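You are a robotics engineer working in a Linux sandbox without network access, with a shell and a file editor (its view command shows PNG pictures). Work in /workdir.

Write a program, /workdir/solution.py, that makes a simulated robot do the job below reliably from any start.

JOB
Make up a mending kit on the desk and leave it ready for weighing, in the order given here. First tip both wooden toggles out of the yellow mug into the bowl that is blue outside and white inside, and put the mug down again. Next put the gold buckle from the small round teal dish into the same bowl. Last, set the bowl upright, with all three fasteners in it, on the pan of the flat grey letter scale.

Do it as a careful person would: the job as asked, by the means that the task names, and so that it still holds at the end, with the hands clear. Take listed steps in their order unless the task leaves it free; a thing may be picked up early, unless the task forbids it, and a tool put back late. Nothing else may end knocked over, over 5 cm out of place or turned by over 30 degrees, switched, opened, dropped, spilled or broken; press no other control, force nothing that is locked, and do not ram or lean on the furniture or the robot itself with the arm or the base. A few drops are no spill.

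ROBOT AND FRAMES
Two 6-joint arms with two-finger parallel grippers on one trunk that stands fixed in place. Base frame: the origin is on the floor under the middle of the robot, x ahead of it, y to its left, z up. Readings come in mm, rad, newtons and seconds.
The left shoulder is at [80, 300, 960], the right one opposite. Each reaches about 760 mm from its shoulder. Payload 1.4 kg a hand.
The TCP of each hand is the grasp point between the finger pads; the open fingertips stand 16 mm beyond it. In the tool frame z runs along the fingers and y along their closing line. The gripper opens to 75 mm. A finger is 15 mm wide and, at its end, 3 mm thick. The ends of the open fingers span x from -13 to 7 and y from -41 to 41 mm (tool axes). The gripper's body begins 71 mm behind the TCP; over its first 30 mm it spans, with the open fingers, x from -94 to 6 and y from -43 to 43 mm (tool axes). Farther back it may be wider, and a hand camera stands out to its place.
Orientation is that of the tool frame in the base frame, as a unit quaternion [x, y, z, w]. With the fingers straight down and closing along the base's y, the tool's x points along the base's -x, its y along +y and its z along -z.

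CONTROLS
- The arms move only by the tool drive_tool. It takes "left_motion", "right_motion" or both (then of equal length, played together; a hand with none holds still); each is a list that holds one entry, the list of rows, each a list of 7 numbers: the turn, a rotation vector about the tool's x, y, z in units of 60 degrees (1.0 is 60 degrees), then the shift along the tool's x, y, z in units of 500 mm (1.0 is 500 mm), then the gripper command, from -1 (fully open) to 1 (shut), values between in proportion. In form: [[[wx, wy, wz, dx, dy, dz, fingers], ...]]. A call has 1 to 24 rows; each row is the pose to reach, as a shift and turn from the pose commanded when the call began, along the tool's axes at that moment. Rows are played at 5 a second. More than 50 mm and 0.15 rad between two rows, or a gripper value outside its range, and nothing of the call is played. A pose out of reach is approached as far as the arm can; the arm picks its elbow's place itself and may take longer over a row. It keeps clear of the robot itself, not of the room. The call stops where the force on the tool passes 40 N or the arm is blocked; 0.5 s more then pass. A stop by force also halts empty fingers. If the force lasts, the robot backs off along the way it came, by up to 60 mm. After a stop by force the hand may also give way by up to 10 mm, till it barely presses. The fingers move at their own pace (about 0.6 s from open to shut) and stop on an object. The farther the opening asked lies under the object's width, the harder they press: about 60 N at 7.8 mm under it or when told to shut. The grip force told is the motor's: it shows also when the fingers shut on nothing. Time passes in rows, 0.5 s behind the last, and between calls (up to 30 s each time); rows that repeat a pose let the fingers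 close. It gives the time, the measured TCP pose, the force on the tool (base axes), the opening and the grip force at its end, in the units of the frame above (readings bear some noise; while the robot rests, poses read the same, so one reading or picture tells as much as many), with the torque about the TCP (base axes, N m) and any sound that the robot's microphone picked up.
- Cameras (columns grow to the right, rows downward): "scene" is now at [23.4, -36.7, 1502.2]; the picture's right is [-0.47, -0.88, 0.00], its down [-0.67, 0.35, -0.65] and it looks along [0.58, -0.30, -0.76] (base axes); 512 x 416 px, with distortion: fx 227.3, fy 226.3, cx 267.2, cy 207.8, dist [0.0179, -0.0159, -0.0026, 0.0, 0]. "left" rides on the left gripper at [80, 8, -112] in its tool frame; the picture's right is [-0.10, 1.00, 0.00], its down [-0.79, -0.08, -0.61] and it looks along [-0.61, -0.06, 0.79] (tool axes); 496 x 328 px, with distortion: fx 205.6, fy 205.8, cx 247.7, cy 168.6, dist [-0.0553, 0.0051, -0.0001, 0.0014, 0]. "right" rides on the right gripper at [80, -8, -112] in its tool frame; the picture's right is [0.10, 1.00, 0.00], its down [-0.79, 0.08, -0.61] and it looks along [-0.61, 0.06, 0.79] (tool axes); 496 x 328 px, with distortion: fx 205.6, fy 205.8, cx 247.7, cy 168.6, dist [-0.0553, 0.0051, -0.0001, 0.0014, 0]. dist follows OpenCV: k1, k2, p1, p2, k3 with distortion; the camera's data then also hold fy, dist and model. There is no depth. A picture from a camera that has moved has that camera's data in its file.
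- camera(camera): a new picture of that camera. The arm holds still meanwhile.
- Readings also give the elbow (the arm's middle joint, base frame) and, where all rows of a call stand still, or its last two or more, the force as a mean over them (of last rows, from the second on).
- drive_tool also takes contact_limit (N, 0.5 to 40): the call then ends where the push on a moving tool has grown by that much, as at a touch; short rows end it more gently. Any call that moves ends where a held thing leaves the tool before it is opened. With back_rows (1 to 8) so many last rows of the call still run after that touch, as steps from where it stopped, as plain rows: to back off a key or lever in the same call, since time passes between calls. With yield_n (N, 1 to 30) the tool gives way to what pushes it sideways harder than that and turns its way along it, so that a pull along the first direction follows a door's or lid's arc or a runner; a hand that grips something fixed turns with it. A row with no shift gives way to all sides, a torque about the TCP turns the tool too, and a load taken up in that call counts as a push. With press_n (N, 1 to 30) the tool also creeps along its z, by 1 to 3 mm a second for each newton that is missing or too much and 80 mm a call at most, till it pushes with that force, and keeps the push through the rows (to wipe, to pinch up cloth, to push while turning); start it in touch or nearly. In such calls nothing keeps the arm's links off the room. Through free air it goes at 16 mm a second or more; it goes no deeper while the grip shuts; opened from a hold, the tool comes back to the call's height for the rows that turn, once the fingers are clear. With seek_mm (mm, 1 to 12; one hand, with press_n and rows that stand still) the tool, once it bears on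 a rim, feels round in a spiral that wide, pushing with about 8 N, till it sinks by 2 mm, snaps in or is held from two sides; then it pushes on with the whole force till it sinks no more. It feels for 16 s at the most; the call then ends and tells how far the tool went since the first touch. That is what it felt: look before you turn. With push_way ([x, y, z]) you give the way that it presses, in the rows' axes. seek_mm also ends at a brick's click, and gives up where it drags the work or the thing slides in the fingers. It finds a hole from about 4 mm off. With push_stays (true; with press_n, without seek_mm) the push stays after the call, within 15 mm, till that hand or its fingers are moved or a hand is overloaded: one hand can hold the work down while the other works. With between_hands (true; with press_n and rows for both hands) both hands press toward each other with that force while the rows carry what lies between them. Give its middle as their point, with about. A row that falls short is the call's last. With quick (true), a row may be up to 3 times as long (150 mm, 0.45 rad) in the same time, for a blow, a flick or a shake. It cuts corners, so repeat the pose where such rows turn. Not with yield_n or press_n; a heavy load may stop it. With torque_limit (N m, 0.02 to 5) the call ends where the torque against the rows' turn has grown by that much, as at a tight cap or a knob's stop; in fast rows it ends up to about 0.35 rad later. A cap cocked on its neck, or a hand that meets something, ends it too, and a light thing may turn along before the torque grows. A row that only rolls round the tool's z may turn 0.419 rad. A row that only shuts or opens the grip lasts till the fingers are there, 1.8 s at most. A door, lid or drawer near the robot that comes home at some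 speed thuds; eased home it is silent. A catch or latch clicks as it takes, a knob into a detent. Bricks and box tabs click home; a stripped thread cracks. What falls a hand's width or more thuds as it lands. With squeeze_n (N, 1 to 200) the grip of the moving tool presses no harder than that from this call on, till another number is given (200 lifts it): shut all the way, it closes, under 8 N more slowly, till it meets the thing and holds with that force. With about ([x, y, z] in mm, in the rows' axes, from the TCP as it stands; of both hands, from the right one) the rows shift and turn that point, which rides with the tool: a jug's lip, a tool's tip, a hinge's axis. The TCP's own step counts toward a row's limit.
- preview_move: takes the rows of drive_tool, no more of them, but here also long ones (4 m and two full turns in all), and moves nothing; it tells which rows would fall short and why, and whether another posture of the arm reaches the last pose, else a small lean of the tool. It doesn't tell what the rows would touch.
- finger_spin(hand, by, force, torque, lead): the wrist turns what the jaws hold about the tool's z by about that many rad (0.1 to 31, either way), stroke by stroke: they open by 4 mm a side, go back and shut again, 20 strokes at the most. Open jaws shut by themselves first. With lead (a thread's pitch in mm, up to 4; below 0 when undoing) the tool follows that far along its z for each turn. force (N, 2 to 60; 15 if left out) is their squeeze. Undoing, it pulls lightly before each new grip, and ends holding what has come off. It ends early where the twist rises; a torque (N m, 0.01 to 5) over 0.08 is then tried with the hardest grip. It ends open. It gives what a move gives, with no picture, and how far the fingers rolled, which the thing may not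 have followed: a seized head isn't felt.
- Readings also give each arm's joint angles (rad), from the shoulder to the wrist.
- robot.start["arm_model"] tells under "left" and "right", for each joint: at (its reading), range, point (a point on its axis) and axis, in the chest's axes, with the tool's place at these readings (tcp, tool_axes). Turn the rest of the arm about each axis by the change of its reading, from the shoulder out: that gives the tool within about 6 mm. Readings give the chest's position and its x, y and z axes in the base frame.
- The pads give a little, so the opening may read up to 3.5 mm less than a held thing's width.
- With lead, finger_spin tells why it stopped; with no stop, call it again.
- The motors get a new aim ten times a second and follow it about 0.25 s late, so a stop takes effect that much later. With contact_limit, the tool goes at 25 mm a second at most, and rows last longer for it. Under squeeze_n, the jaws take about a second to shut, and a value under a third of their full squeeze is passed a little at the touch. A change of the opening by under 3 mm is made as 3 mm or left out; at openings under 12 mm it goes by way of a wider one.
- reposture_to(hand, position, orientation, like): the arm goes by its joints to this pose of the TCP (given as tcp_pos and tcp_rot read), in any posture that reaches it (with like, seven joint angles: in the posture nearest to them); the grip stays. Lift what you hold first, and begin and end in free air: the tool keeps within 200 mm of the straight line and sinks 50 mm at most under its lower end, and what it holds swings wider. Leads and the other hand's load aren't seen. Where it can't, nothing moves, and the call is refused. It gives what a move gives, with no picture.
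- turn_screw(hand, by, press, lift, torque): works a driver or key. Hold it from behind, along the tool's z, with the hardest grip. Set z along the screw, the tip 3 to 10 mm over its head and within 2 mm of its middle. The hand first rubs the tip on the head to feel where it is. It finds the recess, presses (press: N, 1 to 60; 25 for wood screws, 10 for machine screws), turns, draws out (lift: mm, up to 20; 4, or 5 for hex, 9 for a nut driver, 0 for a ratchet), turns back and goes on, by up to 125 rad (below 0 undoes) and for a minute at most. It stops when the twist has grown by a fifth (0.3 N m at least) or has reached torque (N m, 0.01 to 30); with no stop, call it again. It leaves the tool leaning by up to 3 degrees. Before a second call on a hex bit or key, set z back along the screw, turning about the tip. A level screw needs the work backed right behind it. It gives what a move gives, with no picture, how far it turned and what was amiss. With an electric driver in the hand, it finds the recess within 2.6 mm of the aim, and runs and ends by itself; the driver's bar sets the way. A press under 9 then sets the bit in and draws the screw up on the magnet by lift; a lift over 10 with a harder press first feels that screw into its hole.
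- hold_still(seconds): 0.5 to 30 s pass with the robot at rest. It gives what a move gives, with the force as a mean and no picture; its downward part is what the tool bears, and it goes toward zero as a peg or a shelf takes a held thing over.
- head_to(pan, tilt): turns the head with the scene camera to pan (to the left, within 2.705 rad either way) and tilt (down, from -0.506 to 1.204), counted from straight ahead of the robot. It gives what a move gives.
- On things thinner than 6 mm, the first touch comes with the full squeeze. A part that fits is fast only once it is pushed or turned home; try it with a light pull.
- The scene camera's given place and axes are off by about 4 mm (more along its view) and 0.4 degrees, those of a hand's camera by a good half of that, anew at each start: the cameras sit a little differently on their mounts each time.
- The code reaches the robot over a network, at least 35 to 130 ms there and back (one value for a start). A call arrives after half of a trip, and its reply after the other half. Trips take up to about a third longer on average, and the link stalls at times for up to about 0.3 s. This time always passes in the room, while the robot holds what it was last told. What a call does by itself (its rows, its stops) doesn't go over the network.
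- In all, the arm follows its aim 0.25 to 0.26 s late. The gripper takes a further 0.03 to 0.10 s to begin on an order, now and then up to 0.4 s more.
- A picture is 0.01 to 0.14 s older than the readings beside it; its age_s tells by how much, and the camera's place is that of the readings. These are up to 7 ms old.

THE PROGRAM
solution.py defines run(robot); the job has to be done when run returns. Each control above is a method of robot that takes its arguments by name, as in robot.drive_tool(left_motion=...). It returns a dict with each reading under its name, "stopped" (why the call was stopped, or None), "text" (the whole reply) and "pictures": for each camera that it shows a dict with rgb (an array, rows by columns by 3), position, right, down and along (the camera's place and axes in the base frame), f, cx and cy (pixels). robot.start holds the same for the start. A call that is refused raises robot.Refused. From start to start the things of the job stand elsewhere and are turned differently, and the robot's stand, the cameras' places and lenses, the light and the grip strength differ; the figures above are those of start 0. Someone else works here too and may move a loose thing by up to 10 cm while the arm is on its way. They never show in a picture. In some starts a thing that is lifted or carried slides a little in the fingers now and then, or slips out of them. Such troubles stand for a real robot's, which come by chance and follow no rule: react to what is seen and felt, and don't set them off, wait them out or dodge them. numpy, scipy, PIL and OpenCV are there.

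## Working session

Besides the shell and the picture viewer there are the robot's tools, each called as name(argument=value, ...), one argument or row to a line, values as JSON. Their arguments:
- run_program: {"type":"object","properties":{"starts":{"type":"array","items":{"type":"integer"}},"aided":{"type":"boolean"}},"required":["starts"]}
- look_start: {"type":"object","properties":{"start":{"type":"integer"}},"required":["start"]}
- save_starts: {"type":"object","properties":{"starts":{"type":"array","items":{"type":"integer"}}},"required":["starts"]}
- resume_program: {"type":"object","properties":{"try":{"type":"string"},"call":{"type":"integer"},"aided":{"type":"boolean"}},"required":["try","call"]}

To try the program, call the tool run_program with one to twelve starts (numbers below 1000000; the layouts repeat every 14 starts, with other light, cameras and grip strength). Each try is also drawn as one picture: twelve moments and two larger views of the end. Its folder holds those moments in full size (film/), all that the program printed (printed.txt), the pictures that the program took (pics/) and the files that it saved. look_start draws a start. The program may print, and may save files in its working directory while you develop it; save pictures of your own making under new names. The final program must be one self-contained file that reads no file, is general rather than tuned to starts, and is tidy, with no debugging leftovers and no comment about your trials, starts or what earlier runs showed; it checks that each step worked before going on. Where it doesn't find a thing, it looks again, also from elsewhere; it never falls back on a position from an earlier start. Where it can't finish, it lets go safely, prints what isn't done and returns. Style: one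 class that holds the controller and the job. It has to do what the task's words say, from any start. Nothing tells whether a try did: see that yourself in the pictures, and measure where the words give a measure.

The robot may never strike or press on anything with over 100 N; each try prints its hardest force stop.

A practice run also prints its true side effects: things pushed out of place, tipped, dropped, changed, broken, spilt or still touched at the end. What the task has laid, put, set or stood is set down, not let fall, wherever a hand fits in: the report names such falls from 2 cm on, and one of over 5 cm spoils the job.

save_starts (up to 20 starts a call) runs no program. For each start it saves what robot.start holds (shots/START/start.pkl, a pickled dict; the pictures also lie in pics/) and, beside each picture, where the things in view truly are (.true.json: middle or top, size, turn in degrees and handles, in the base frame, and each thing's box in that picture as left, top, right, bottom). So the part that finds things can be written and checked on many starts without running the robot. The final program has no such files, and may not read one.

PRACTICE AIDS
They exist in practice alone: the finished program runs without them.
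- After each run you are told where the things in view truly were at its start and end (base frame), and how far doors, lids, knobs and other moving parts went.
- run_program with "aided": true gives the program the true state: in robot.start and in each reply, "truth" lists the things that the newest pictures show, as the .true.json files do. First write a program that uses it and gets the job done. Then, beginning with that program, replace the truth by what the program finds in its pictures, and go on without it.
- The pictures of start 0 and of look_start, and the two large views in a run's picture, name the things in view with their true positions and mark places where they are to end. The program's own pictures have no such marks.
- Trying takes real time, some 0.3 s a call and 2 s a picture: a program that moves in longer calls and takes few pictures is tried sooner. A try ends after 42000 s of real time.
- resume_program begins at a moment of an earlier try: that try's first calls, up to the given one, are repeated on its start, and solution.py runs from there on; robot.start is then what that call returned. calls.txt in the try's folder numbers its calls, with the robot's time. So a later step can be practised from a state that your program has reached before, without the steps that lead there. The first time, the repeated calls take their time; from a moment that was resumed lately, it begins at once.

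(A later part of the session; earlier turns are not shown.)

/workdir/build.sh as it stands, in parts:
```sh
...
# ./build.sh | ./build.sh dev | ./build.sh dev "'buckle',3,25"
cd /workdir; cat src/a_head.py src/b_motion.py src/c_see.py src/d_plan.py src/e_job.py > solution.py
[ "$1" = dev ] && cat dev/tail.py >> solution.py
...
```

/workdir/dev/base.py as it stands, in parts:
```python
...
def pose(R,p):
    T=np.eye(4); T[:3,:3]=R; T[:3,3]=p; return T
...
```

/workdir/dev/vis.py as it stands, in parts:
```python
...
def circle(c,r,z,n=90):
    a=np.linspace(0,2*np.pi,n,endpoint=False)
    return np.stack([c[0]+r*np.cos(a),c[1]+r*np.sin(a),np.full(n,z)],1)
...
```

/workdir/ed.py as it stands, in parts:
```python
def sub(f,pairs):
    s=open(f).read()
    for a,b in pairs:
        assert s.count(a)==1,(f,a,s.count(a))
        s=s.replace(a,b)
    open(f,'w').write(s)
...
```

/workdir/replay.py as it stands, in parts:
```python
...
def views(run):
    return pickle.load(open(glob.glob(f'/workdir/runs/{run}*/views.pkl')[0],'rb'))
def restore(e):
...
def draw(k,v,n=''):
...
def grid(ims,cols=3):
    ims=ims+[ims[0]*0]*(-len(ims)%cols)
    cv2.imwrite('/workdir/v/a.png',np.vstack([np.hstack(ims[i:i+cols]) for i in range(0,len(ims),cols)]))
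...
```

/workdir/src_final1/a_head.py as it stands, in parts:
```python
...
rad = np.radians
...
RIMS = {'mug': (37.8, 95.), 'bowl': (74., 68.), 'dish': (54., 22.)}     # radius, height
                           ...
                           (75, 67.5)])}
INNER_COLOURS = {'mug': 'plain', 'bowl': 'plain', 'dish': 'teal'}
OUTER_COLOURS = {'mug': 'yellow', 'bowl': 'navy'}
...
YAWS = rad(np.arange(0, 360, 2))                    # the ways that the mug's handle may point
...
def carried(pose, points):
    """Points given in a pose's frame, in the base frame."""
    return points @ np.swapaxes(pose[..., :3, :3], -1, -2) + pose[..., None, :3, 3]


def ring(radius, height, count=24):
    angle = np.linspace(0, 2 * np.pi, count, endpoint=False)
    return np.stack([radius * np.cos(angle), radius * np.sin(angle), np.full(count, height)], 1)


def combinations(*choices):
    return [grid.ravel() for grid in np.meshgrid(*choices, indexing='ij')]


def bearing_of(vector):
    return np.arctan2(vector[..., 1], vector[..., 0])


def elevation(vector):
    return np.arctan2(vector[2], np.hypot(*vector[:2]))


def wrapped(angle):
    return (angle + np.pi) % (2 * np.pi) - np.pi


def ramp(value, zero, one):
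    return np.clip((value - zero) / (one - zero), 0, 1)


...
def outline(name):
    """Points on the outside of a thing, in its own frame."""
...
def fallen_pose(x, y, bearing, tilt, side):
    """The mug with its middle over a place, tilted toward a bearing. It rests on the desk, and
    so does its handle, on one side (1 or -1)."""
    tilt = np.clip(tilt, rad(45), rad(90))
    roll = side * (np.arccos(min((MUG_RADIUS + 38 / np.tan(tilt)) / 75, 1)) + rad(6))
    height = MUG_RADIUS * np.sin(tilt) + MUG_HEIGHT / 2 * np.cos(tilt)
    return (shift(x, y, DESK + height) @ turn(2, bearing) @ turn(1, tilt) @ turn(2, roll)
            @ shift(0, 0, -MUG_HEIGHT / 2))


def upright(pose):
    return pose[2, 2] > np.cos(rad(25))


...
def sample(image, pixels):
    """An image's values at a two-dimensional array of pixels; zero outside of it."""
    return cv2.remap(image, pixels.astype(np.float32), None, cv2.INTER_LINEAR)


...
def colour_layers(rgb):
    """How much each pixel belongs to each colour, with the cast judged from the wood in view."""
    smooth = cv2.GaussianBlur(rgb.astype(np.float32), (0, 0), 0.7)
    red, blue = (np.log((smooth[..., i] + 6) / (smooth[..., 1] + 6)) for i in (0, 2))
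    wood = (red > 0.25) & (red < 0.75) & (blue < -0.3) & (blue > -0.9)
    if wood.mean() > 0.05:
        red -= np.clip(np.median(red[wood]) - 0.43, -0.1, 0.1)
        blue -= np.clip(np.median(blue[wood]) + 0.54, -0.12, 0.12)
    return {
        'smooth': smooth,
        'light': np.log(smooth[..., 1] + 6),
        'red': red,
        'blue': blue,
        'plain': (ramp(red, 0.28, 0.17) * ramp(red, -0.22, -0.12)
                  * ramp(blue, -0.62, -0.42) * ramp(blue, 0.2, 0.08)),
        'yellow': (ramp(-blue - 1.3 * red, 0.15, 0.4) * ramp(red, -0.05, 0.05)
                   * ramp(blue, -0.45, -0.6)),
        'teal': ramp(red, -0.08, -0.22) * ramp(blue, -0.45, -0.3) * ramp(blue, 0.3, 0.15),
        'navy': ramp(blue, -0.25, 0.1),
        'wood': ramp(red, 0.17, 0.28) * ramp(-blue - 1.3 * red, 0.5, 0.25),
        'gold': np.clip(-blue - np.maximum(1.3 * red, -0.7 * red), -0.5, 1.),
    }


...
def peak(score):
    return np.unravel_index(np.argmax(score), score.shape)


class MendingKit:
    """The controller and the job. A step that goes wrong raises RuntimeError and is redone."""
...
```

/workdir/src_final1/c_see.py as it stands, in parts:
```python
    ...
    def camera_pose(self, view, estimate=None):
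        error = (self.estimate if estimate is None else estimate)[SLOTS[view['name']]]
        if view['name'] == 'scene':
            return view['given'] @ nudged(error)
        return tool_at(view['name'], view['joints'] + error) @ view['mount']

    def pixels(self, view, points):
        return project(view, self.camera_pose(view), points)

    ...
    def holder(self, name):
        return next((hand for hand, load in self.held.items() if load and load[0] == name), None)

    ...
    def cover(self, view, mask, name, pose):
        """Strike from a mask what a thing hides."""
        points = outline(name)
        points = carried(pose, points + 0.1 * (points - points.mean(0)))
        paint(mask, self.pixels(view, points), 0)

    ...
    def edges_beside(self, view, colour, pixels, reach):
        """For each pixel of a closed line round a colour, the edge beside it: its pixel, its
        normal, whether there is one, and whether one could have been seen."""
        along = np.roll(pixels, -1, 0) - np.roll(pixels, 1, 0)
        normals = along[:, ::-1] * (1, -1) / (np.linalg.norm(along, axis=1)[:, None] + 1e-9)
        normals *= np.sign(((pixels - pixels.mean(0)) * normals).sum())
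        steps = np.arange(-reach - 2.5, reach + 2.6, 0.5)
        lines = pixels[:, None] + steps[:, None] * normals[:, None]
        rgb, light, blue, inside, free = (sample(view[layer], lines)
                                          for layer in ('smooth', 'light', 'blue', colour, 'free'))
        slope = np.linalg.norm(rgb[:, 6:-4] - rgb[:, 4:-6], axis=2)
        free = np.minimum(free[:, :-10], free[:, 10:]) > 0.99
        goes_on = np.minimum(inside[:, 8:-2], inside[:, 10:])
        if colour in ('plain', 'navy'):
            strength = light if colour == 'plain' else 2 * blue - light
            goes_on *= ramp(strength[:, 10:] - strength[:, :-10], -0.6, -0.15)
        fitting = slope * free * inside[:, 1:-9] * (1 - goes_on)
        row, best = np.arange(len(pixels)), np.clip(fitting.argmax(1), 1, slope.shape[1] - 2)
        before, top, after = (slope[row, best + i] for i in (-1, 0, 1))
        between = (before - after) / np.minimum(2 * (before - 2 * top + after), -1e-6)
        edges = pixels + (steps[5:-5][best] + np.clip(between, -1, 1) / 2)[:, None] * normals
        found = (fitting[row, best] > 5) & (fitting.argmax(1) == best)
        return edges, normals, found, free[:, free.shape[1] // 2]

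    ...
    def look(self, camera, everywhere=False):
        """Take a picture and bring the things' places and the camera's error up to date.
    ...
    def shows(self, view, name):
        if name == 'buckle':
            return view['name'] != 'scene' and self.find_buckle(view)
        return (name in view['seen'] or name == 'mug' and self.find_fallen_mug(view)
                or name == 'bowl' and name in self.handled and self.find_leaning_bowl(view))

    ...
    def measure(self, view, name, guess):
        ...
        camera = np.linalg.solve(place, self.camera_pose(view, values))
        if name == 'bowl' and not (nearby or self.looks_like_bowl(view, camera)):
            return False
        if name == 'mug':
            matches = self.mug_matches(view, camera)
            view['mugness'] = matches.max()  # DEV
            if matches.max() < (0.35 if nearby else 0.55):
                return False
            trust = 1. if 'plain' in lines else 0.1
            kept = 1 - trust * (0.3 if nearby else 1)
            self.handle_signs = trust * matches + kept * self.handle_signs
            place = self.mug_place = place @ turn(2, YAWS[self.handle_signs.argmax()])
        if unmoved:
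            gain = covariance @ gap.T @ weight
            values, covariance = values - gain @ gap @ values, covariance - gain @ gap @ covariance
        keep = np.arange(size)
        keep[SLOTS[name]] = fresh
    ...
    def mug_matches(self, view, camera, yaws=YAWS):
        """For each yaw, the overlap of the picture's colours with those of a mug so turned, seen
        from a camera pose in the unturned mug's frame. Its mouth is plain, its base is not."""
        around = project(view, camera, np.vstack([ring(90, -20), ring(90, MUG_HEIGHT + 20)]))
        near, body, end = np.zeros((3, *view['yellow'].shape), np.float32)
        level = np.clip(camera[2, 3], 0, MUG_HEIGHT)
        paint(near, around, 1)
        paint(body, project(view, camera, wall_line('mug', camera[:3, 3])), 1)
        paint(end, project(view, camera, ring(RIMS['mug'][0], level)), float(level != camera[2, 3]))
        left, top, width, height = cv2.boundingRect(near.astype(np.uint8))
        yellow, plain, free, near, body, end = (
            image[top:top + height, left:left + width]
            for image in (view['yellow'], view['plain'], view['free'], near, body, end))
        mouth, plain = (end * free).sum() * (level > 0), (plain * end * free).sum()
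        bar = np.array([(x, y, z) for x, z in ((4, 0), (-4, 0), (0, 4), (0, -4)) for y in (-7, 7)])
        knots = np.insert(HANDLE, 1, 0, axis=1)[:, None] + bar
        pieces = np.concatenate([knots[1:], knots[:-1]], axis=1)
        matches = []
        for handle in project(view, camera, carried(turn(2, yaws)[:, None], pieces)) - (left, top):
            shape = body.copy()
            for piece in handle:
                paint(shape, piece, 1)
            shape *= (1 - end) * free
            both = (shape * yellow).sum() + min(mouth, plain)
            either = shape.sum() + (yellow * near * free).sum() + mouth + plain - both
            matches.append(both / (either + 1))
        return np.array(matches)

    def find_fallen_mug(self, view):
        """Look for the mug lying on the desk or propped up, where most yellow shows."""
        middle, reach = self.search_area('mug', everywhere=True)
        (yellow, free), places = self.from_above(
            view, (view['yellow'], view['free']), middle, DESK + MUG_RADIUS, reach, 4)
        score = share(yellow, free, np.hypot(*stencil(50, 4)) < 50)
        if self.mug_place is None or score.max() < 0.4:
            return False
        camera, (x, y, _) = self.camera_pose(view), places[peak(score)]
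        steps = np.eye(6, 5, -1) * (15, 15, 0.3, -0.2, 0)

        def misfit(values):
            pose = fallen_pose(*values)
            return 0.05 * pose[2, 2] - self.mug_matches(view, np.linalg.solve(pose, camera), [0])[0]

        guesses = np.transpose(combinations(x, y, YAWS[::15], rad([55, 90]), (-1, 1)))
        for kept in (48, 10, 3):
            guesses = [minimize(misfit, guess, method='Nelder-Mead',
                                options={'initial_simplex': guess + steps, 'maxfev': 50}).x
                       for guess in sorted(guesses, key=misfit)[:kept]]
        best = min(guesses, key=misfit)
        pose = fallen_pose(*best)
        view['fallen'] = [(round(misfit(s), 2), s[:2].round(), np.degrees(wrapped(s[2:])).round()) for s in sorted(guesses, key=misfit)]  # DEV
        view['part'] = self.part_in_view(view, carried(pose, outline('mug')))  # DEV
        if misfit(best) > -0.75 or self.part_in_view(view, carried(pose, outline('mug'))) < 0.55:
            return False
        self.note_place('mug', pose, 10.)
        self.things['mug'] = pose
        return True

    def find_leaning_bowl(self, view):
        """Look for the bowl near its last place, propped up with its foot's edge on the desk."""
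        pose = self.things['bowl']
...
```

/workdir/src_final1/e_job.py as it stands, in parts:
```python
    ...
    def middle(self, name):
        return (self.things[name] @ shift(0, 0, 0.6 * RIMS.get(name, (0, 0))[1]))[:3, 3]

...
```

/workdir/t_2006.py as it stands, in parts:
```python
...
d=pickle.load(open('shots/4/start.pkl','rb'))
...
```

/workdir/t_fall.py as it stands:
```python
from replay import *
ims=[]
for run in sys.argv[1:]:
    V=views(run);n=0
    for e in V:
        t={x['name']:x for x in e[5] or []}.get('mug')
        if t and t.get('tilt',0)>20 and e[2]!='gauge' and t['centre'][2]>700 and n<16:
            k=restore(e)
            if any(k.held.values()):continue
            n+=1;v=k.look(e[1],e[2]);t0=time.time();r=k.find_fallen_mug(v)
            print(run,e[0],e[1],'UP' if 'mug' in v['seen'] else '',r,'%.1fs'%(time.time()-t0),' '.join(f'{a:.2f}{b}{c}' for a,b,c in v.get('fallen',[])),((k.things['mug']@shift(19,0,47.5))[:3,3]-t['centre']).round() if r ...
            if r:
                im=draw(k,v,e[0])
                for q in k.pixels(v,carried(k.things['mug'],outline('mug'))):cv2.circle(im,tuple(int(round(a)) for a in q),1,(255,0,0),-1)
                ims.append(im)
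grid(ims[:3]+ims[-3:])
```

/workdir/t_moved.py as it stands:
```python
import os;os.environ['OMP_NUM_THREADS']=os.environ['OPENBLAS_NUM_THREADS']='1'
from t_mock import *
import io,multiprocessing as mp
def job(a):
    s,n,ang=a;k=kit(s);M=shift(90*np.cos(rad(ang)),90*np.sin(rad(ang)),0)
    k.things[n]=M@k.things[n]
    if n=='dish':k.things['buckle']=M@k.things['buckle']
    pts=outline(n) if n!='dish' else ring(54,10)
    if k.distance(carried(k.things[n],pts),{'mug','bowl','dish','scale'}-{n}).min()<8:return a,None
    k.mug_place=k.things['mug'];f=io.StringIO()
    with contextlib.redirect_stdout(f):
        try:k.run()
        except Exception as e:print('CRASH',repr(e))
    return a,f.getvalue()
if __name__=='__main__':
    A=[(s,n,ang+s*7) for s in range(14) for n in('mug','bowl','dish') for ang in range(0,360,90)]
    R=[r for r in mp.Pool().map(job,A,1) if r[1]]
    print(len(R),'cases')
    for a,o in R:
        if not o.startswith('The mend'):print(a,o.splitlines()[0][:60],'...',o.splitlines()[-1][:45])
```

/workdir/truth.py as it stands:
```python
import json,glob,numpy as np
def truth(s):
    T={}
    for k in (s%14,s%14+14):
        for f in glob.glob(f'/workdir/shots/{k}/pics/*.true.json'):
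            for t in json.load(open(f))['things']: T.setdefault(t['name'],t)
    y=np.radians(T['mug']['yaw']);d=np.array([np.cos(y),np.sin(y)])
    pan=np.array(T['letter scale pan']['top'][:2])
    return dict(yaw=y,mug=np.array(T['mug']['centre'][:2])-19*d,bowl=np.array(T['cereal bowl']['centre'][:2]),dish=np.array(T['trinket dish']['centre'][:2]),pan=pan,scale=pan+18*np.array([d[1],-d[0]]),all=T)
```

View /workdir/v/a.png

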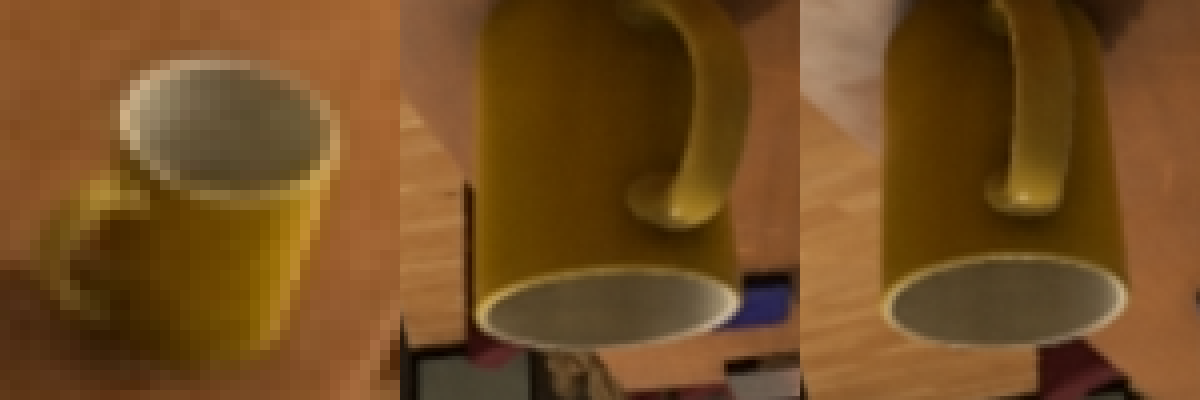

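```bash
cd /workdir && cat t_seq.py && cat > t_col.py <<'EOF'
from replay import *
from multiprocessing import Pool
def one(run):
    out=[]
    for e in views(run):
        if e[2] in('gauge','state'):continue
        try:
            k=restore(e);v=k.look(e[1],e[2])
        except Exception as x:continue
        for name in v['seen']:
            if name=='scale':pts=carried(k.things[name],np.array([(x,y,0) for x in range(-50,100,10) for y in range(-70,70,10)],float))
            else:
                r,h=RIMS[name];pts=carried(k.things[name],np.vstack([ring(r*f,h) for f in(.7,.8,.88)]))
                if elevation(v['given'][:3,3]-pts[0])<rad(15):continue
            px=k.pixels(v,pts)[None];f=sample(v['free'],px)>.99
            if f.sum()<20:continue
            out.append((run,e[0],e[1],name,*[float(np.median(sample(v[l],px)[f])) for l in('red','blue','light','plain','teal')]))
    return out
if __name__=='__main__':
    R=[d.split('/')[1] for p in sys.argv[1:] for d in sorted(glob.glob(f'runs/{p}*/views.pkl'))]
    res=sum(Pool(2).map(one,R),[]);pickle.dump(res,open('col.pkl','wb'))
    for name in('mug','bowl','scale','dish'):
        for cam in('scene','hand'):
            a=np.array([r[4:] for r in res if r[3]==name and (r[2]=='scene')==(cam=='scene')])
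            if len(a):
                print(name,cam,len(a))
                for i,l in enumerate(('red','blue','light','plain','teal')):print('   ',l,np.percentile(a[:,i],[0,1,5,50,95,99,100]))
EOF
time python3 t_col.py 029 032 033 035 037 038 041 042
```

```text
# replays all pictures of runs in order with the current seeing code (own estimate, recorded arm state)
from replay import *
N = {'mug': 'mug', 'bowl': 'cereal bowl', 'dish': 'trinket dish', 'buckle': 'belt buckle', 'scale': 'letter scale pan'}
def errs(k,v,tr):
    T={t['name']:t for t in tr or []};o=''
    for n in sorted(v['seen']):
        p=k.pan() if n=='scale' else k.things[n][:3,3];t=T.get(N[n])
        if t is None:o+=f' {n}@{p[:2].round()}';continue
        c=np.array((t.get('centre') or t['top'])[:2],float);y=rad(t.get('yaw',0))
        if n=='mug':c-=19*np.array([np.cos(y),np.sin(y)])
        o+=' %s(%.0f,%.0f)'%(n,*(p[:2]-c))
        if n=='mug':o+='%+.0f'%np.degrees(wrapped(bearing_of(k.things[n][:,0])-y))
    return o
def seq(run):
    last=None
    for e in views(run):
        if e[2]=='gauge': continue
        k=restore(e)
        if last is not None:
            for a in('estimate','covariance','handle_signs','looked_from'):setattr(k,a,getattr(last,a))
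            old=k.things;k.things=last.things
            for n in('mug','bowl'):
                if last.holder(n) and not k.holder(n):k.note_place(n,old[n],6.)
        t0=time.process_time();v=k.look(e[1],e[2]);v['time']=time.process_time()-t0;last=k
        yield e,k,v
if __name__=='__main__':
  for run in sys.argv[1:]:
    print(run)
    for e,k,v in seq(run):
        print(' ',e[0],e[1],errs(k,v,e[5]),' '.join(f'{a}={np.round(v[a],2)}' for a in('mugness','bowlcol') if a in v),'%.1fs'%v['time'])
mug scene 406
    red [0.08 0.1  0.11 0.17 0.25 0.26 0.27]
    blue [-0.47 -0.43 -0.41 -0.31 -0.17 -0.14 -0.13]
    light [4.14 4.18 4.28 4.57 4.89 5.17 5.43]
    plain [0.06 0.13 0.24 0.96 1.   1.   1.  ]
    teal [0. 0. 0. 0. 0. 0. 0.]
mug hand 224
    red [0.04 0.05 0.06 0.12 0.21 0.24 0.25]
    blue [-0.44 -0.43 -0.4  -0.21 -0.11 -0.1  -0.1 ]
    light [4.28 4.29 4.36 4.71 5.21 5.3  5.34]
    plain [0.25 0.38 0.65 1.   1.   1.   1.  ]
    teal [0. 0. 0. 0. 0. 0. 0.]
bowl scene 570
    red [0.06 0.06 0.08 0.11 0.19 0.21 0.23]
    blue [-0.27 -0.25 -0.23 -0.17 -0.12 -0.1  -0.09]
    light [4.02 4.19 4.51 4.83 5.14 5.24 5.44]
    plain [0.48 0.64 0.79 1.   1.   1.   1.  ]
    teal [0. 0. 0. 0. 0. 0. 0.]
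bowl hand 465
    red [-0.03  0.03  0.04  0.08  0.15  0.18  0.2 ]
    blue [-0.28 -0.27 -0.25 -0.14 -0.09 -0.07  0.  ]
    light [4.52 4.58 4.66 4.99 5.36 5.51 5.56]
    plain [0.72 0.86 1.   1.   1.   1.   1.  ]
    teal [0. 0. 0. 0. 0. 0. 0.]
scale scene 592
    red [0.01 0.02 0.03 0.07 0.13 0.14 0.16]
    blue [-0.17 -0.16 -0.14 -0.1  -0.06 -0.04 -0.03]
    light [4.02 4.2  4.35 4.62 4.89 4.97 4.99]
    plain [0.95 1.   1.   1.   1.   1.   1.  ]
    teal [0. 0. 0. 0. 0. 0. 0.]
dish scene 608
    red [-0.82 -0.76 -0.66 -0.52 -0.38 -0.34 -0.25]
    blue [-0.15 -0.14 -0.12 -0.08 -0.05 -0.03 -0.01]
    light [3.83 3.9  4.   4.24 4.48 4.58 4.71]
    plain [0.   0.   0.   0.   0.   0.   0.04]
    teal [0.97 1.   1.   1.   1.   1.   1.  ]
dish hand 302
    red [-0.89 -0.84 -0.7  -0.53 -0.33 -0.14 -0.08]
    blue [-0.18 -0.14 -0.12 -0.05 -0.01 -0.    0.01]
    light [4.03 4.06 4.14 4.36 4.63 4.71 4.77]
    plain [0.   0.   0.   0.   0.   0.68 0.83]
    teal [0.24 0.47 1.   1.   1.   1.   1.  ]
real	2m21.850s
user	4m12.400s
sys	0m4.452s
```

```bash
cd /workdir && cat > t_mug.py <<'EOF'
# per-view quality of the standing-mug fit (recorded state), for comparing versions
from replay import *
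from multiprocessing import Pool
_m=MendingKit.measure
def meas(s,v,name,g):
    v.pop('mugness',0);v.pop('fit',0);r=_m(s,v,name,g)
    if name=='mug':v.setdefault('log',[]).append((float(np.max(v.get('fit',0))),float(v.get('mugness',0)),r))
    return r
MendingKit.measure=meas
MendingKit.find_scale=lambda *a:False
def one(run):
    out={}
    for e in views(run):
        if e[2] in('gauge','state'):continue
        k=restore(e)
        if k.holder('mug'):continue
        v=k.look(e[1],e[2]);t={x['name']:x for x in e[5] or []}.get('mug');err=None
        if t and 'mug' in v['seen']:
            y=rad(t.get('yaw',0));c=np.array((t.get('centre') or t['top'])[:2],float)-19*np.array([np.cos(y),np.sin(y)])
            err=(np.linalg.norm(k.things['mug'][:2,3]-c),abs(np.degrees(wrapped(bearing_of(k.things['mug'][:,0])-y))),t.get('tilt',0))
        out[run,e[0],e[1]]=('mug' in v['seen'],v.get('log',[]),err)
    return out
if __name__=='__main__':
    R=[d.split('/')[1] for p in sys.argv[2:] for d in sorted(glob.glob(f'runs/{p}*/views.pkl'))]
    res={}
    for r in Pool(2).map(one,R):res.update(r)
    pickle.dump(res,open(sys.argv[1],'wb'))
    for cam in(True,False):
        S=[x for k,x in res.items() if (k[2]=='scene')==cam and x[0]]
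        print('scene' if cam else 'hand',len(S),'fit',np.percentile([x[1][-1][0] for x in S],[1,5,10,25,50]),'mugness',np.percentile([x[1][-1][1] for x in S],[1,5,10,25,50]))
        E=np.array([x[2] for x in S if x[2]]);print('   err',np.percentile(E[:,0],[50,90,99,100]),'yaw',np.percentile(E[:,1],[50,90,99,100]),'tilted',(E[:,2]>20).sum())
EOF
time python3 t_mug.py old.pkl 023 029 032 033 035 037 038 041 042
python3 - <<'EOF'
from ed import sub
sub('src/a_head.py',[("INNER_COLOURS = {'mug': 'plain',","INNER_COLOURS = {'mug': 'cream',"),
("""        'yellow': (ramp(-blue""","""        'cream': (ramp(red, 0.36, 0.25) * ramp(red, -0.16, -0.06)
                  * ramp(blue, -0.68, -0.48) * ramp(blue, 0.15, 0.03)),
        'yellow': (ramp(-blue""")])
sub('src/c_see.py',[("""        if colour in ('plain', 'navy'):
            strength = light if colour == 'plain' else 2 * blue - light
""","""        if colour in ('plain', 'cream', 'navy'):
            strength = 2 * blue - light if colour == 'navy' else light
"""),
("trust = 1. if 'plain' in lines else 0.1","trust = 1. if 'cream' in lines else 0.1"),
("Its mouth is plain, its base is not.","Its mouth is cream, its base is not."),
("yellow, plain, free, near, body, end = (","yellow, cream, free, near, body, end = ("),
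("(view['yellow'], view['plain'], view['free'], near","(view['yellow'], view['cream'], view['free'], near"),
("mouth, plain = (end * free).sum() * (level > 0), (plain * end * free).sum()","mouth, cream = (end * free).sum() * (level > 0), (cream * end * free).sum()"),
("min(mouth, plain)","min(mouth, cream)"),
("+ mouth + plain - both","+ mouth + cream - both")])
EOF
time python3 t_mug.py new.pkl 023 029 032 033 035 037 038 041 042; python3 t_2006.py
```

```text
scene 465 fit [0.59 0.76 0.89 0.97 1.  ] mugness [0.6  0.64 0.66 0.73 0.81]
   err [ 6.48 18.15 23.19 23.96] yaw [ 4.    7.   40.72 46.  ] tilted 0
hand 521 fit [0.56 0.62 0.66 0.74 0.82] mugness [0.6  0.77 0.84 0.91 0.94]
   err [ 7.21 20.14 23.98 36.1 ] yaw [ 3.  5.  8. 13.] tilted 0
scene 472 fit [0.65 0.88 0.94 0.97 1.  ] mugness [0.77 0.8  0.81 0.84 0.87]
   err [ 6.36 18.65 22.73 23.96] yaw [ 4.    7.   21.96 42.  ] tilted 0
hand 523 fit [0.56 0.62 0.68 0.74 0.82] mugness [0.62 0.81 0.87 0.92 0.94]
   err [ 7.22 19.93 23.73 36.07] yaw [ 3.    5.    8.78 13.  ] tilted 0
001_scene
   guess [662. 284.] fit [1.] mugness 0.7757828 True
   {'bowl', 'scale', 'dish', 'mug'} True 0 (array([663., 283., 760.]), np.float64(1.0))
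005_scene
   guess [663. 283.] fit [1.] mugness 0.8637793 True
   {'bowl', 'scale', 'dish', 'mug'} True 0 (array([663., 282., 760.]), np.float64(1.0))
157_scene
   guess [672. 262.] fit [0.] mugness None False
   {'bowl', 'dish'} False 0 (array([672., 262., 760.]), np.float64(1.0))
159_left
   guess [672. 262.] fit [0.83 0.7 ] mugness 0.9231532 True
   {'mug'} True 0 (array([769., 235., 760.]), np.float64(1.0))
161_left
   guess [769. 235.] fit [0.69 0.43] mugness 0.9216699 True
   {'mug'} True 0 (array([769., 232., 760.]), np.float64(1.0))
164_left
   guess [769. 232.] fit [0.85 0.72] mugness 0.9430213 True
   {'mug'} True 0 (array([775., 228., 760.]), np.float64(1.0))
173_scene
   guess [775. 228.] fit [1.] mugness 0.79077077 True
   {'bowl', 'scale', 'dish', 'mug'} True 0 (array([770., 235., 760.]), np.float64(1.0))
174_scene
   guess [770. 235.] fit [1.] mugness 0.79693294 True
   {'bowl', 'scale', 'dish', 'mug'} True 0 (array([769., 235., 760.]), np.float64(1.0))
178_left
   guess [769. 235.] fit [0.75 0.29] mugness 0.9327641 True
   {'mug'} True 0 (array([770., 235., 760.]), np.float64(1.0))
181_left
   guess [770. 235.] fit [0.85 0.72] mugness 0.9430707 True
   {'mug'} True 0 (array([773., 234., 760.]), np.float64(1.0))
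real	1m26.285s
user	2m35.920s
sys	0m4.221s

real	1m29.566s
user	2m40.828s
sys	0m4.189s
```

```bash
cd /workdir && grep -n "fallen" src/*.py dev/tail.py t_mock.py t_moved.py | grep -v DEV; python3 t_fall.py 023_start128 032_start172 032_start173 032_start174 032_start175 032_start177 032_start178 037_start202 037_start203 037_start205 037_start206 037_start207 2>&1 | cut -c1-210 > fall_old.txt; wc -l fall_old.txt; grep -c True fall_old.txt; head -50 fall_old.txt | cut -c1-100
```

```text
src/a_head.py:272:def fallen_pose(x, y, bearing, tilt, side):
src/c_see.py:189:        return (name in view['seen'] or name == 'mug' and self.find_fallen_mug(view)
src/c_see.py:298:    def find_fallen_mug(self, view):
src/c_see.py:310:            pose = fallen_pose(*values)
src/c_see.py:319:        pose = fallen_pose(*best)
dev/tail.py:49:    def find_fallen_mug(self, view):
dev/tail.py:50:        r = MendingKit.find_fallen_mug(self, view)
dev/tail.py:51:        if 'fallen' in view: _say('  FALLEN', self.robot.n, view['name'], r, ' '.join(f'{a:.2f}{b}{c}' for a, b, c in view['fallen'][:1]), '%.2f' % view['part'], [(t['centre'], t['tilt']) for t in self.robot.truth or [] if t['name'] == 'mug'])
70 fall_old.txt
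42
023_start128 28 scene  True 2.0s -0.86[ 478. -217.][-116.  102.  -57.] -0.85[ 478. -217.][-115.   94
023_start128 29 left  False 0.0s   89 part 0.00
023_start128 30 right  True 2.3s -0.94[ 471. -217.][-118.   89.  -57.] -0.94[ 472. -216.][-117.   92
023_start128 32 scene  True 1.9s -0.85[ 481. -214.][-114.   99.  -57.] -0.85[ 479. -214.][-114.   90
023_start128 34 scene  True 1.9s -0.87[ 484. -210.][-115.   98.  -57.] -0.87[ 483. -211.][-115.   92
023_start128 36 scene  False 1.9s -0.88[ 485. -212.][-113.   89.  -57.] -0.88[ 483. -213.][-115.   8
023_start128 38 scene  True 1.9s -0.89[ 484. -211.][-116.   90.  -57.] -0.89[ 484. -212.][-119.  100
023_start128 42 scene  True 1.8s -0.85[ 485. -212.][-117.   89.  -57.] -0.85[ 486. -212.][-117.   99
023_start128 43 left  True 1.9s -0.80[ 489. -216.][ 56. 107. -57.] -0.80[ 490. -219.][ 53. 101. -57.
023_start128 48 scene  True 1.9s -0.87[ 486. -211.][-116.   95.  -57.] -0.87[ 487. -211.][-116.   98
023_start128 49 right  True 2.1s -0.93[ 480. -219.][-117.   86.  -57.] -0.79[ 481. -216.][-117.   92
023_start128 54 right  False 2.2s -0.95[ 474. -216.][-121.   82.  -57.] -0.95[ 480. -215.][-115.   8
023_start128 56 right  False 0.0s   89 part 0.00
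023_start128 58 right  True 2.2s -0.92[ 479. -215.][-116.   89.  -57.] -0.92[ 479. -214.][-116.   88
023_start128 60 right  False 2.2s -0.98[ 477. -218.][-119.   99.   57.] -0.98[ 477. -218.][-119.   9
023_start128 61 scene  False 1.8s -0.75[ 483. -211.][-114.   91.  -57.] -0.75[ 484. -211.][-114.   9
032_start175 35 scene  True 1.8s -0.85[ 669. -139.][-21.  78. -57.] -0.85[ 670. -140.][-24.  78. -57
032_start175 38 left  False 0.0s   89 part 0.00
032_start177 40 right  False 0.0s   21 part 0.00
032_start177 41 scene  False 0.0s   21 part 0.00
032_start178 24 scene  True 1.9s -0.87[ 395. -124.][150.  62.  57.] -0.86[ 395. -124.][150.  62.  57
032_start178 27 left  True 2.2s -0.88[ 416. -149.][154.  66.  57.] -0.88[ 418. -152.][155.  68.  57.
037_start203 27 scene  True 1.9s -0.79[ 553. -122.][-175.   96.   57.] -0.79[ 553. -120.][-176.  100
037_start203 30 left  True 2.1s -0.96[ 548. -130.][-163.  103.   57.] -0.96[ 547. -130.][-164.  111.
037_start203 32 left  True 2.2s -0.94[ 551. -122.][-172.   95.   57.] -0.94[ 551. -123.][-173.   94.
037_start203 35 left  False 2.1s -0.89[ 557. -128.][ 13.  88. -57.] -0.88[ 558. -130.][ 14.  90. -57
037_start203 37 left  True 2.6s -0.90[ 558. -125.][-169.   99.   57.] -0.90[ 563. -127.][-161.   97.
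037_start203 42 right  True 2.4s -0.90[ 548. -129.][-177.  110.   57.] -0.90[ 548. -128.][-176.  110
037_start203 49 scene  True 1.9s -0.79[ 554. -126.][-175.   95.   57.] -0.78[ 554. -126.][-175.   97
037_start203 52 left  True 2.1s -0.91[ 556. -124.][-171.   99.   57.] -0.91[ 559. -127.][-167.   97.
037_start203 54 left  True 2.1s -0.85[ 551. -123.][-172.   91.   57.] -0.84[ 552. -123.][-172.  105.
037_start203 57 left  False 2.3s -0.94[ 564. -140.][ 13.  84. -57.] -0.94[ 565. -140.][ 14.  82. -57
037_start203 59 left  True 2.5s -0.95[ 555. -125.][-171.  100.   57.] -0.94[ 556. -125.][-171.   91.
037_start203 64 right  True 2.4s -0.90[ 548. -130.][-177.  101.   57.] -0.90[ 548. -130.][-177.   94
037_start203 71 scene  True 1.9s -0.79[ 550. -126.][-176.   97.   57.] -0.78[ 551. -127.][-177.   98
037_start203 74 left  True 2.1s -0.91[ 560. -130.][-169.   93.   57.] -0.91[ 561. -130.][-166.   90.
037_start203 76 left  True 2.2s -0.88[ 550. -124.][-173.   94.   57.] -0.88[ 550. -123.][-171.  111.
037_start203 79 left  False 2.1s -0.95[ 565. -141.][ 15.  82. -57.] -0.95[ 565. -139.][ 15.  82. -57
037_start206 23 scene  True 1.9s -0.85[ 433. -169.][-44.  73.  57.] -0.85[ 432. -168.][-47.  73.  57
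037_start206 26 left  False 2.1s -0.85[ 450. -183.][-151.   88.   57.] -0.85[ 451. -183.][-150.   91
037_start206 28 left  True 2.5s -0.84[ 442. -176.][ 35.  95. -57.] -0.84[ 442. -175.][ 37.  89. -57.
037_start206 31 left  True 2.4s -0.92[ 436. -208.][180.  89.  57.] -0.92[ 437. -207.][-178.   88.   
037_start206 36 right  True 2.9s -0.77[ 442. -181.][-141.   98.   57.] -0.76[ 443. -181.][-141.  107
037_start206 38 scene  True 2.0s -0.82[ 438. -172.][-51.  76.  57.] -0.82[ 440. -172.][-55.  78.  57
037_start206 39 right  True 3.0s -0.98[ 440. -184.][34. 88. 57.] -0.97[ 439. -184.][34. 89. 57.] -0.
037_start206 46 scene  True 1.9s -0.81[ 444. -177.][ 38.  75. -57.] -0.81[ 444. -178.][ 39.  75. -57
037_start206 49 left  False 2.4s -0.83[ 436. -185.][-151.   89.   57.] -0.83[ 436. -183.][-151.   88
037_start206 51 left  True 2.5s -0.84[ 437. -178.][ 35.  90. -57.] -0.83[ 436. -178.][ 34. 103. -57.
037_start206 54 left  True 2.1s -0.92[ 431. -210.][-180.   89.   57.] -0.91[ 431. -211.][179.  89.  
037_start206 56 left  True 2.6s -0.88[ 438. -179.][ 33. 120. -57.] -0.87[ 438. -179.][ 33.  96. -57.
```

```bash
cd /workdir && python3 - <<'EOF'
from ed import sub
sub('src/a_head.py',[('''def fallen_pose(x, y, bearing, tilt, side):
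    """The mug with its middle over a place, tilted toward a bearing. It rests on the desk, and
    so does its handle, on one side (1 or -1)."""
''','''def resting_pose(x, y, bearing, tilt, side):
    """The mug with its middle over a place, tilted toward a bearing. It rests on the desk, and
    so does its handle, on one side (1 or -1). With no side (0) it stands upright."""
'''),
("""/ 75, 1)) + rad(6))
""","""/ 75, 1)) + rad(6))
    tilt *= abs(side)
""")])
sub('src/c_see.py',[("name == 'mug' and self.find_fallen_mug(view)","name == 'mug' and self.find_mug_outline(view)"),
('''    def find_fallen_mug(self, view):
        """Look for the mug lying on the desk or propped up, where most yellow shows."""''',
'''    def find_mug_outline(self, view):
        """Look for the mug standing, lying or propped up, where most yellow shows."""'''),
("""            pose = fallen_pose(*values)
            return 0.05 * pose[2, 2] - self.mug_matches(view, np.linalg.solve(pose, camera), [0])[0]

        guesses = np.transpose(combinations(x, y, YAWS[::15], rad([55, 90]), (-1, 1)))
        for kept in (48, 10, 3):
""","""            pose = resting_pose(*values)
            propped = 0 if upright(pose) else pose[2, 2]
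            return 0.05 * propped - self.mug_matches(view, np.linalg.solve(pose, camera), [0])[0]

        guesses = np.hstack([combinations(x, y, YAWS[::15], rad([55, 90]), (-1, 1)),
                             combinations(x, y, YAWS[::15], 0, 0)]).T
        for kept in (len(guesses), 10, 3):
"""),
("pose = fallen_pose(*best)","pose = resting_pose(*best)"),
("""        self.things['mug'] = pose
        return True
""","""        self.things['mug'] = pose
        if upright(pose):
            self.mug_place = pose
        return True
""")])
EOF
sed -i 's/find_fallen_mug/find_mug_outline/g' dev/tail.py t_fall.py t_mock.py t_moved.py
cat > t_sil.py <<'EOF'
# the outline fit on views where the mug truly stands
from replay import *
from multiprocessing import Pool
MendingKit.find_scale=lambda *a:False
def one(run):
    out=[]
    for e in views(run)[1::3]:
        if e[2] in('gauge','state'):continue
        k=restore(e)
        if k.holder('mug'):continue
        t={x['name']:x for x in e[5] or []}.get('mug')
        if not t or t.get('tilt',0)>5:continue
        v=k.look(e[1],e[2])
        if 'mug' not in k.things:continue
        p=k.things['mug'].copy();r=k.find_mug_outline(v);q=k.things['mug']
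        out.append((run,e[0],e[1],'mug' in v['seen'],r,bool(upright(q)),np.linalg.norm(p[:2,3]-q[:2,3]),abs(np.degrees(wrapped(bearing_of(p[:,0])-bearing_of(q[:,0])))),v.get('fallen',[[0]])[0][0]))
    return out
if __name__=='__main__':
    R=[d.split('/')[1] for p in sys.argv[1:] for d in sorted(glob.glob(f'runs/{p}*/views.pkl'))]
    res=sum(Pool(2).map(one,R),[])
    print(len(res),'views; accepted',sum(r[4] for r in res),'as fallen',sum(r[4] and not r[5] for r in res))
    for c in(True,False):
        a=np.array([r[6:8] for r in res if r[3] and r[4] and r[5] and (r[2]=='scene')==c]);print(c,len(a),np.percentile(a,[50,90,100],axis=0).T)
    for r in res:
        if r[4] and (not r[5] or not r[3] or r[6]>12):print(r)
EOF
time python3 t_sil.py 033 035 038 041 042
python3 t_fall.py 023_start128 032_start172 032_start173 032_start174 032_start175 032_start177 032_start178 037_start202 037_start203 037_start205 037_start206 037_start207 2>&1 | cut -c1-210 > fall_new.txt; grep -c True fall_new.txt; grep True fall_new.txt | awk '{print}' | grep -E "^[^]]*\][^]]* -?0\.\]" | cut -c1-120
```

```text
318 views; accepted 196 as fallen 10
True 71 [[  2.54   3.48   4.26]
 [  2.04   7.63 176.78]]
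False 112 [[  1.45   3.05   5.92]
 [  2.16 157.12 176.31]]
('033_start183', 65, 'left', True, True, False, np.float64(66.27925260907782), np.float64(82.54329701103113), np.float64(-0.83))
('033_start184', 71, 'left', False, True, False, np.float64(177.85766556933757), np.float64(92.69705893696229), np.float64(-0.93))
('033_start189', 76, 'left', False, True, False, np.float64(152.81123955899952), np.float64(84.60938912225727), np.float64(-0.94))
('035_start199', 36, 'scene', False, True, True, np.float64(1.2482348076422907), np.float64(3.716016437410434), np.float32(-0.92))
('035_start228', 45, 'left', False, True, True, np.float64(63.08316223094443), np.float64(18.616470512133777), np.float32(-0.9))
('035_start228', 168, 'left', False, True, True, np.float64(4.701038002294227), np.float64(5.840550155761488), np.float32(-0.92))
('035_start228', 182, 'left', True, True, False, np.float64(18.89693831612028), np.float64(94.24554994404957), np.float64(-0.88))
('038_start211', 68, 'left', True, True, False, np.float64(70.27077936291391), np.float64(91.58945853470628), np.float64(-0.84))
('041_start1012', 137, 'left', True, True, False, np.float64(77.86842207215413), np.float64(135.18040195780685), np.float64(-0.88))
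('042_start306', 69, 'left', True, True, False, np.float64(79.95424869552858), np.float64(63.593091169332475), np.float64(-0.8))
('042_start308', 91, 'right', True, True, False, np.float64(63.42176834029986), np.float64(51.94071327172214), np.float64(-0.76))
('042_start309', 67, 'left', False, True, False, np.float64(72.73977107017424), np.float64(86.66390928666435), np.float64(-0.84))
('042_start312', 91, 'left', True, True, False, np.float64(58.948243103845236), np.float64(127.9676152458363), np.float64(-0.79))
41
037_start203 52 left  True 1.9s -0.93[ 581. -143.][98. -5.  0.] -0.93[ 581. -142.][98. -2.  0.] -0.91[ 556. -124.][-171.
037_start203 74 left  True 1.9s -0.95[ 580. -144.][98. -0.  0.] -0.91[ 561. -130.][-166.   90.   57.] -0.91[ 595. -136.]
real	5m6.312s
user	9m18.315s
sys	0m1.053s
```

```bash
cd /workdir && cat > t_sil2.py <<'EOF'
from replay import *
ims=[]
for arg in sys.argv[1:]:
    run,n=arg.split(':')
    for e in views(run):
        if str(e[0])==n and e[2] not in('gauge','state'):
            k=restore(e);v=k.look(e[1],e[2]);r=k.find_mug_outline(v);im=draw(k,v,arg)
            print(arg,r,' '.join(f'{a:.2f}{b}{c}' for a,b,c in v.get('fallen',[])),'%.2f'%v.get('part',0),'dist',np.linalg.norm(v['given'][:3,3]-k.middle('mug')).round(),'elev',np.degrees(elevation(v['given'][:3,3]-k.middle('mug'))).round())
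            for q in k.pixels(v,carried(k.things['mug'],outline('mug'))):cv2.circle(im,tuple(int(round(a)) for a in q),1,(255,0,0),-1)
            ims.append(im[:330])
grid(ims)
EOF
python3 t_sil2.py 033_start184:71 033_start189:76 035_start228:182 041_start1012:137 042_start309:67 037_start203:74
```

```text
033_start184:71 True -0.93[ 713. -312.][-131. -172.   57.] -0.92[ 710. -318.][ 41. 129. -57.] -0.89[ 718. -330.][22. 91. 57.] 0.77 dist 610.0 elev 8.0
033_start189:76 True -0.94[ 765. -229.][ 51. 111. -57.] -0.93[ 764. -229.][ 50.  93. -57.] -0.93[ 765. -231.][ 49. 117. -57.] 0.96 dist 576.0 elev 9.0
035_start228:182 True -0.88[673. 285.][126.  97. -57.] -0.75[674. 287.][128. 101.  57.] -0.73[712. 245.][-144.   95.   57.] 0.82 dist 310.0 elev 29.0
041_start1012:137 True -0.88[745. 264.][ 91.  96. -57.] -0.88[743. 266.][ 95.  99. -57.] -0.88[745. 263.][ 90. 101. -57.] 0.75 dist 435.0 elev 18.0
042_start309:67 True -0.84[ 670. -229.][ 45. 109. -57.] -0.84[ 668. -228.][ 45. 133. -57.] -0.84[ 669. -228.][ 46. 135. -57.] 0.77 dist 435.0 elev 18.0
037_start203:74 True -0.95[ 580. -144.][98. -0.  0.] -0.91[ 561. -130.][-166.   90.   57.] -0.91[ 595. -136.][174.  20.   0.] 0.65 dist 348.0 elev 27.0
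```

View /workdir/v/a.png

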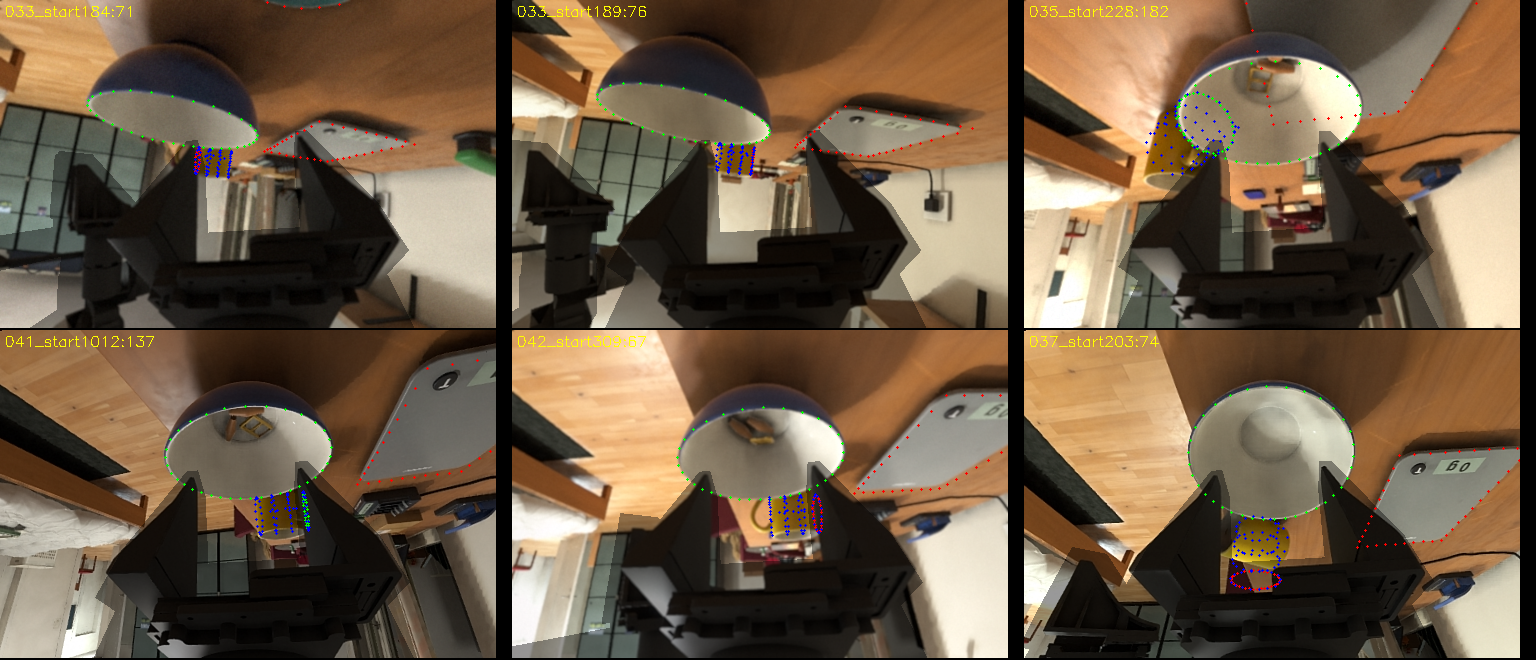

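```bash
cd /workdir && python3 - <<'EOF'
from ed import sub
sub('src/c_see.py',[("""        if self.mug_place is None or score.max() < 0.4:
            return False
        camera, (x, y, _) = self.camera_pose(view), places[peak(score)]
        steps =""","""        camera, place = self.camera_pose(view), places[peak(score)]
        eye, (x, y, _) = camera[:3, 3], place
        if self.mug_place is None or score.max() < 0.4 or elevation(eye - place) < rad(22):
            return False
        _view = view  # DEV
        view = dict(view, free=view['free'].copy())
        if 'bowl' in self.things and (self.middle('bowl') - place) @ (eye - place) > 0:
            self.cover(view, view['free'], 'bowl', self.things['bowl'])
        steps ="""),
("        view['fallen'] =","        _view['fallen'] ="),("        view['part'] =","        _view['part'] =")])
EOF
time python3 t_sil.py 033 035 038 041 042
python3 t_fall.py 023_start128 032_start172 032_start173 032_start174 032_start175 032_start177 032_start178 037_start202 037_start203 037_start205 037_start206 037_start207 2>&1 | cut -c1-210 > fall_new.txt; grep -c True fall_new.txt; grep True fall_new.txt | awk '{print}' | grep -E "^[^]]*\][^]]* -?0\.\]" | cut -c1-120; diff <(awk '{print $1,$2,$3,$4}' fall_old.txt) <(awk '{print $1,$2,$3,$4}' fall_new.txt) | grep '>'
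```

```text
318 views; accepted 143 as fallen 0
True 71 [[  2.5    3.65   4.57]
 [  2.07  16.6  153.64]]
False 70 [[  1.24   1.8    3.09]
 [  1.19   5.15 151.82]]
('035_start199', 36, 'scene', False, True, True, np.float64(1.2482348076422907), np.float64(3.716016437410434), np.float32(-0.92))
('035_start228', 45, 'left', False, True, True, np.float64(65.8776070852558), np.float64(20.186054329833482), np.float32(-0.95))
33
> 037_start203 30 left False
> 037_start203 52 left False
> 037_start203 54 left False
> 037_start203 74 left False
> 037_start203 76 left False
> 037_start206 31 left False
> 037_start206 54 left False
> 037_start206 71 left False
> 037_start207 47 right False
real	5m9.061s
user	9m15.291s
sys	0m1.538s
```

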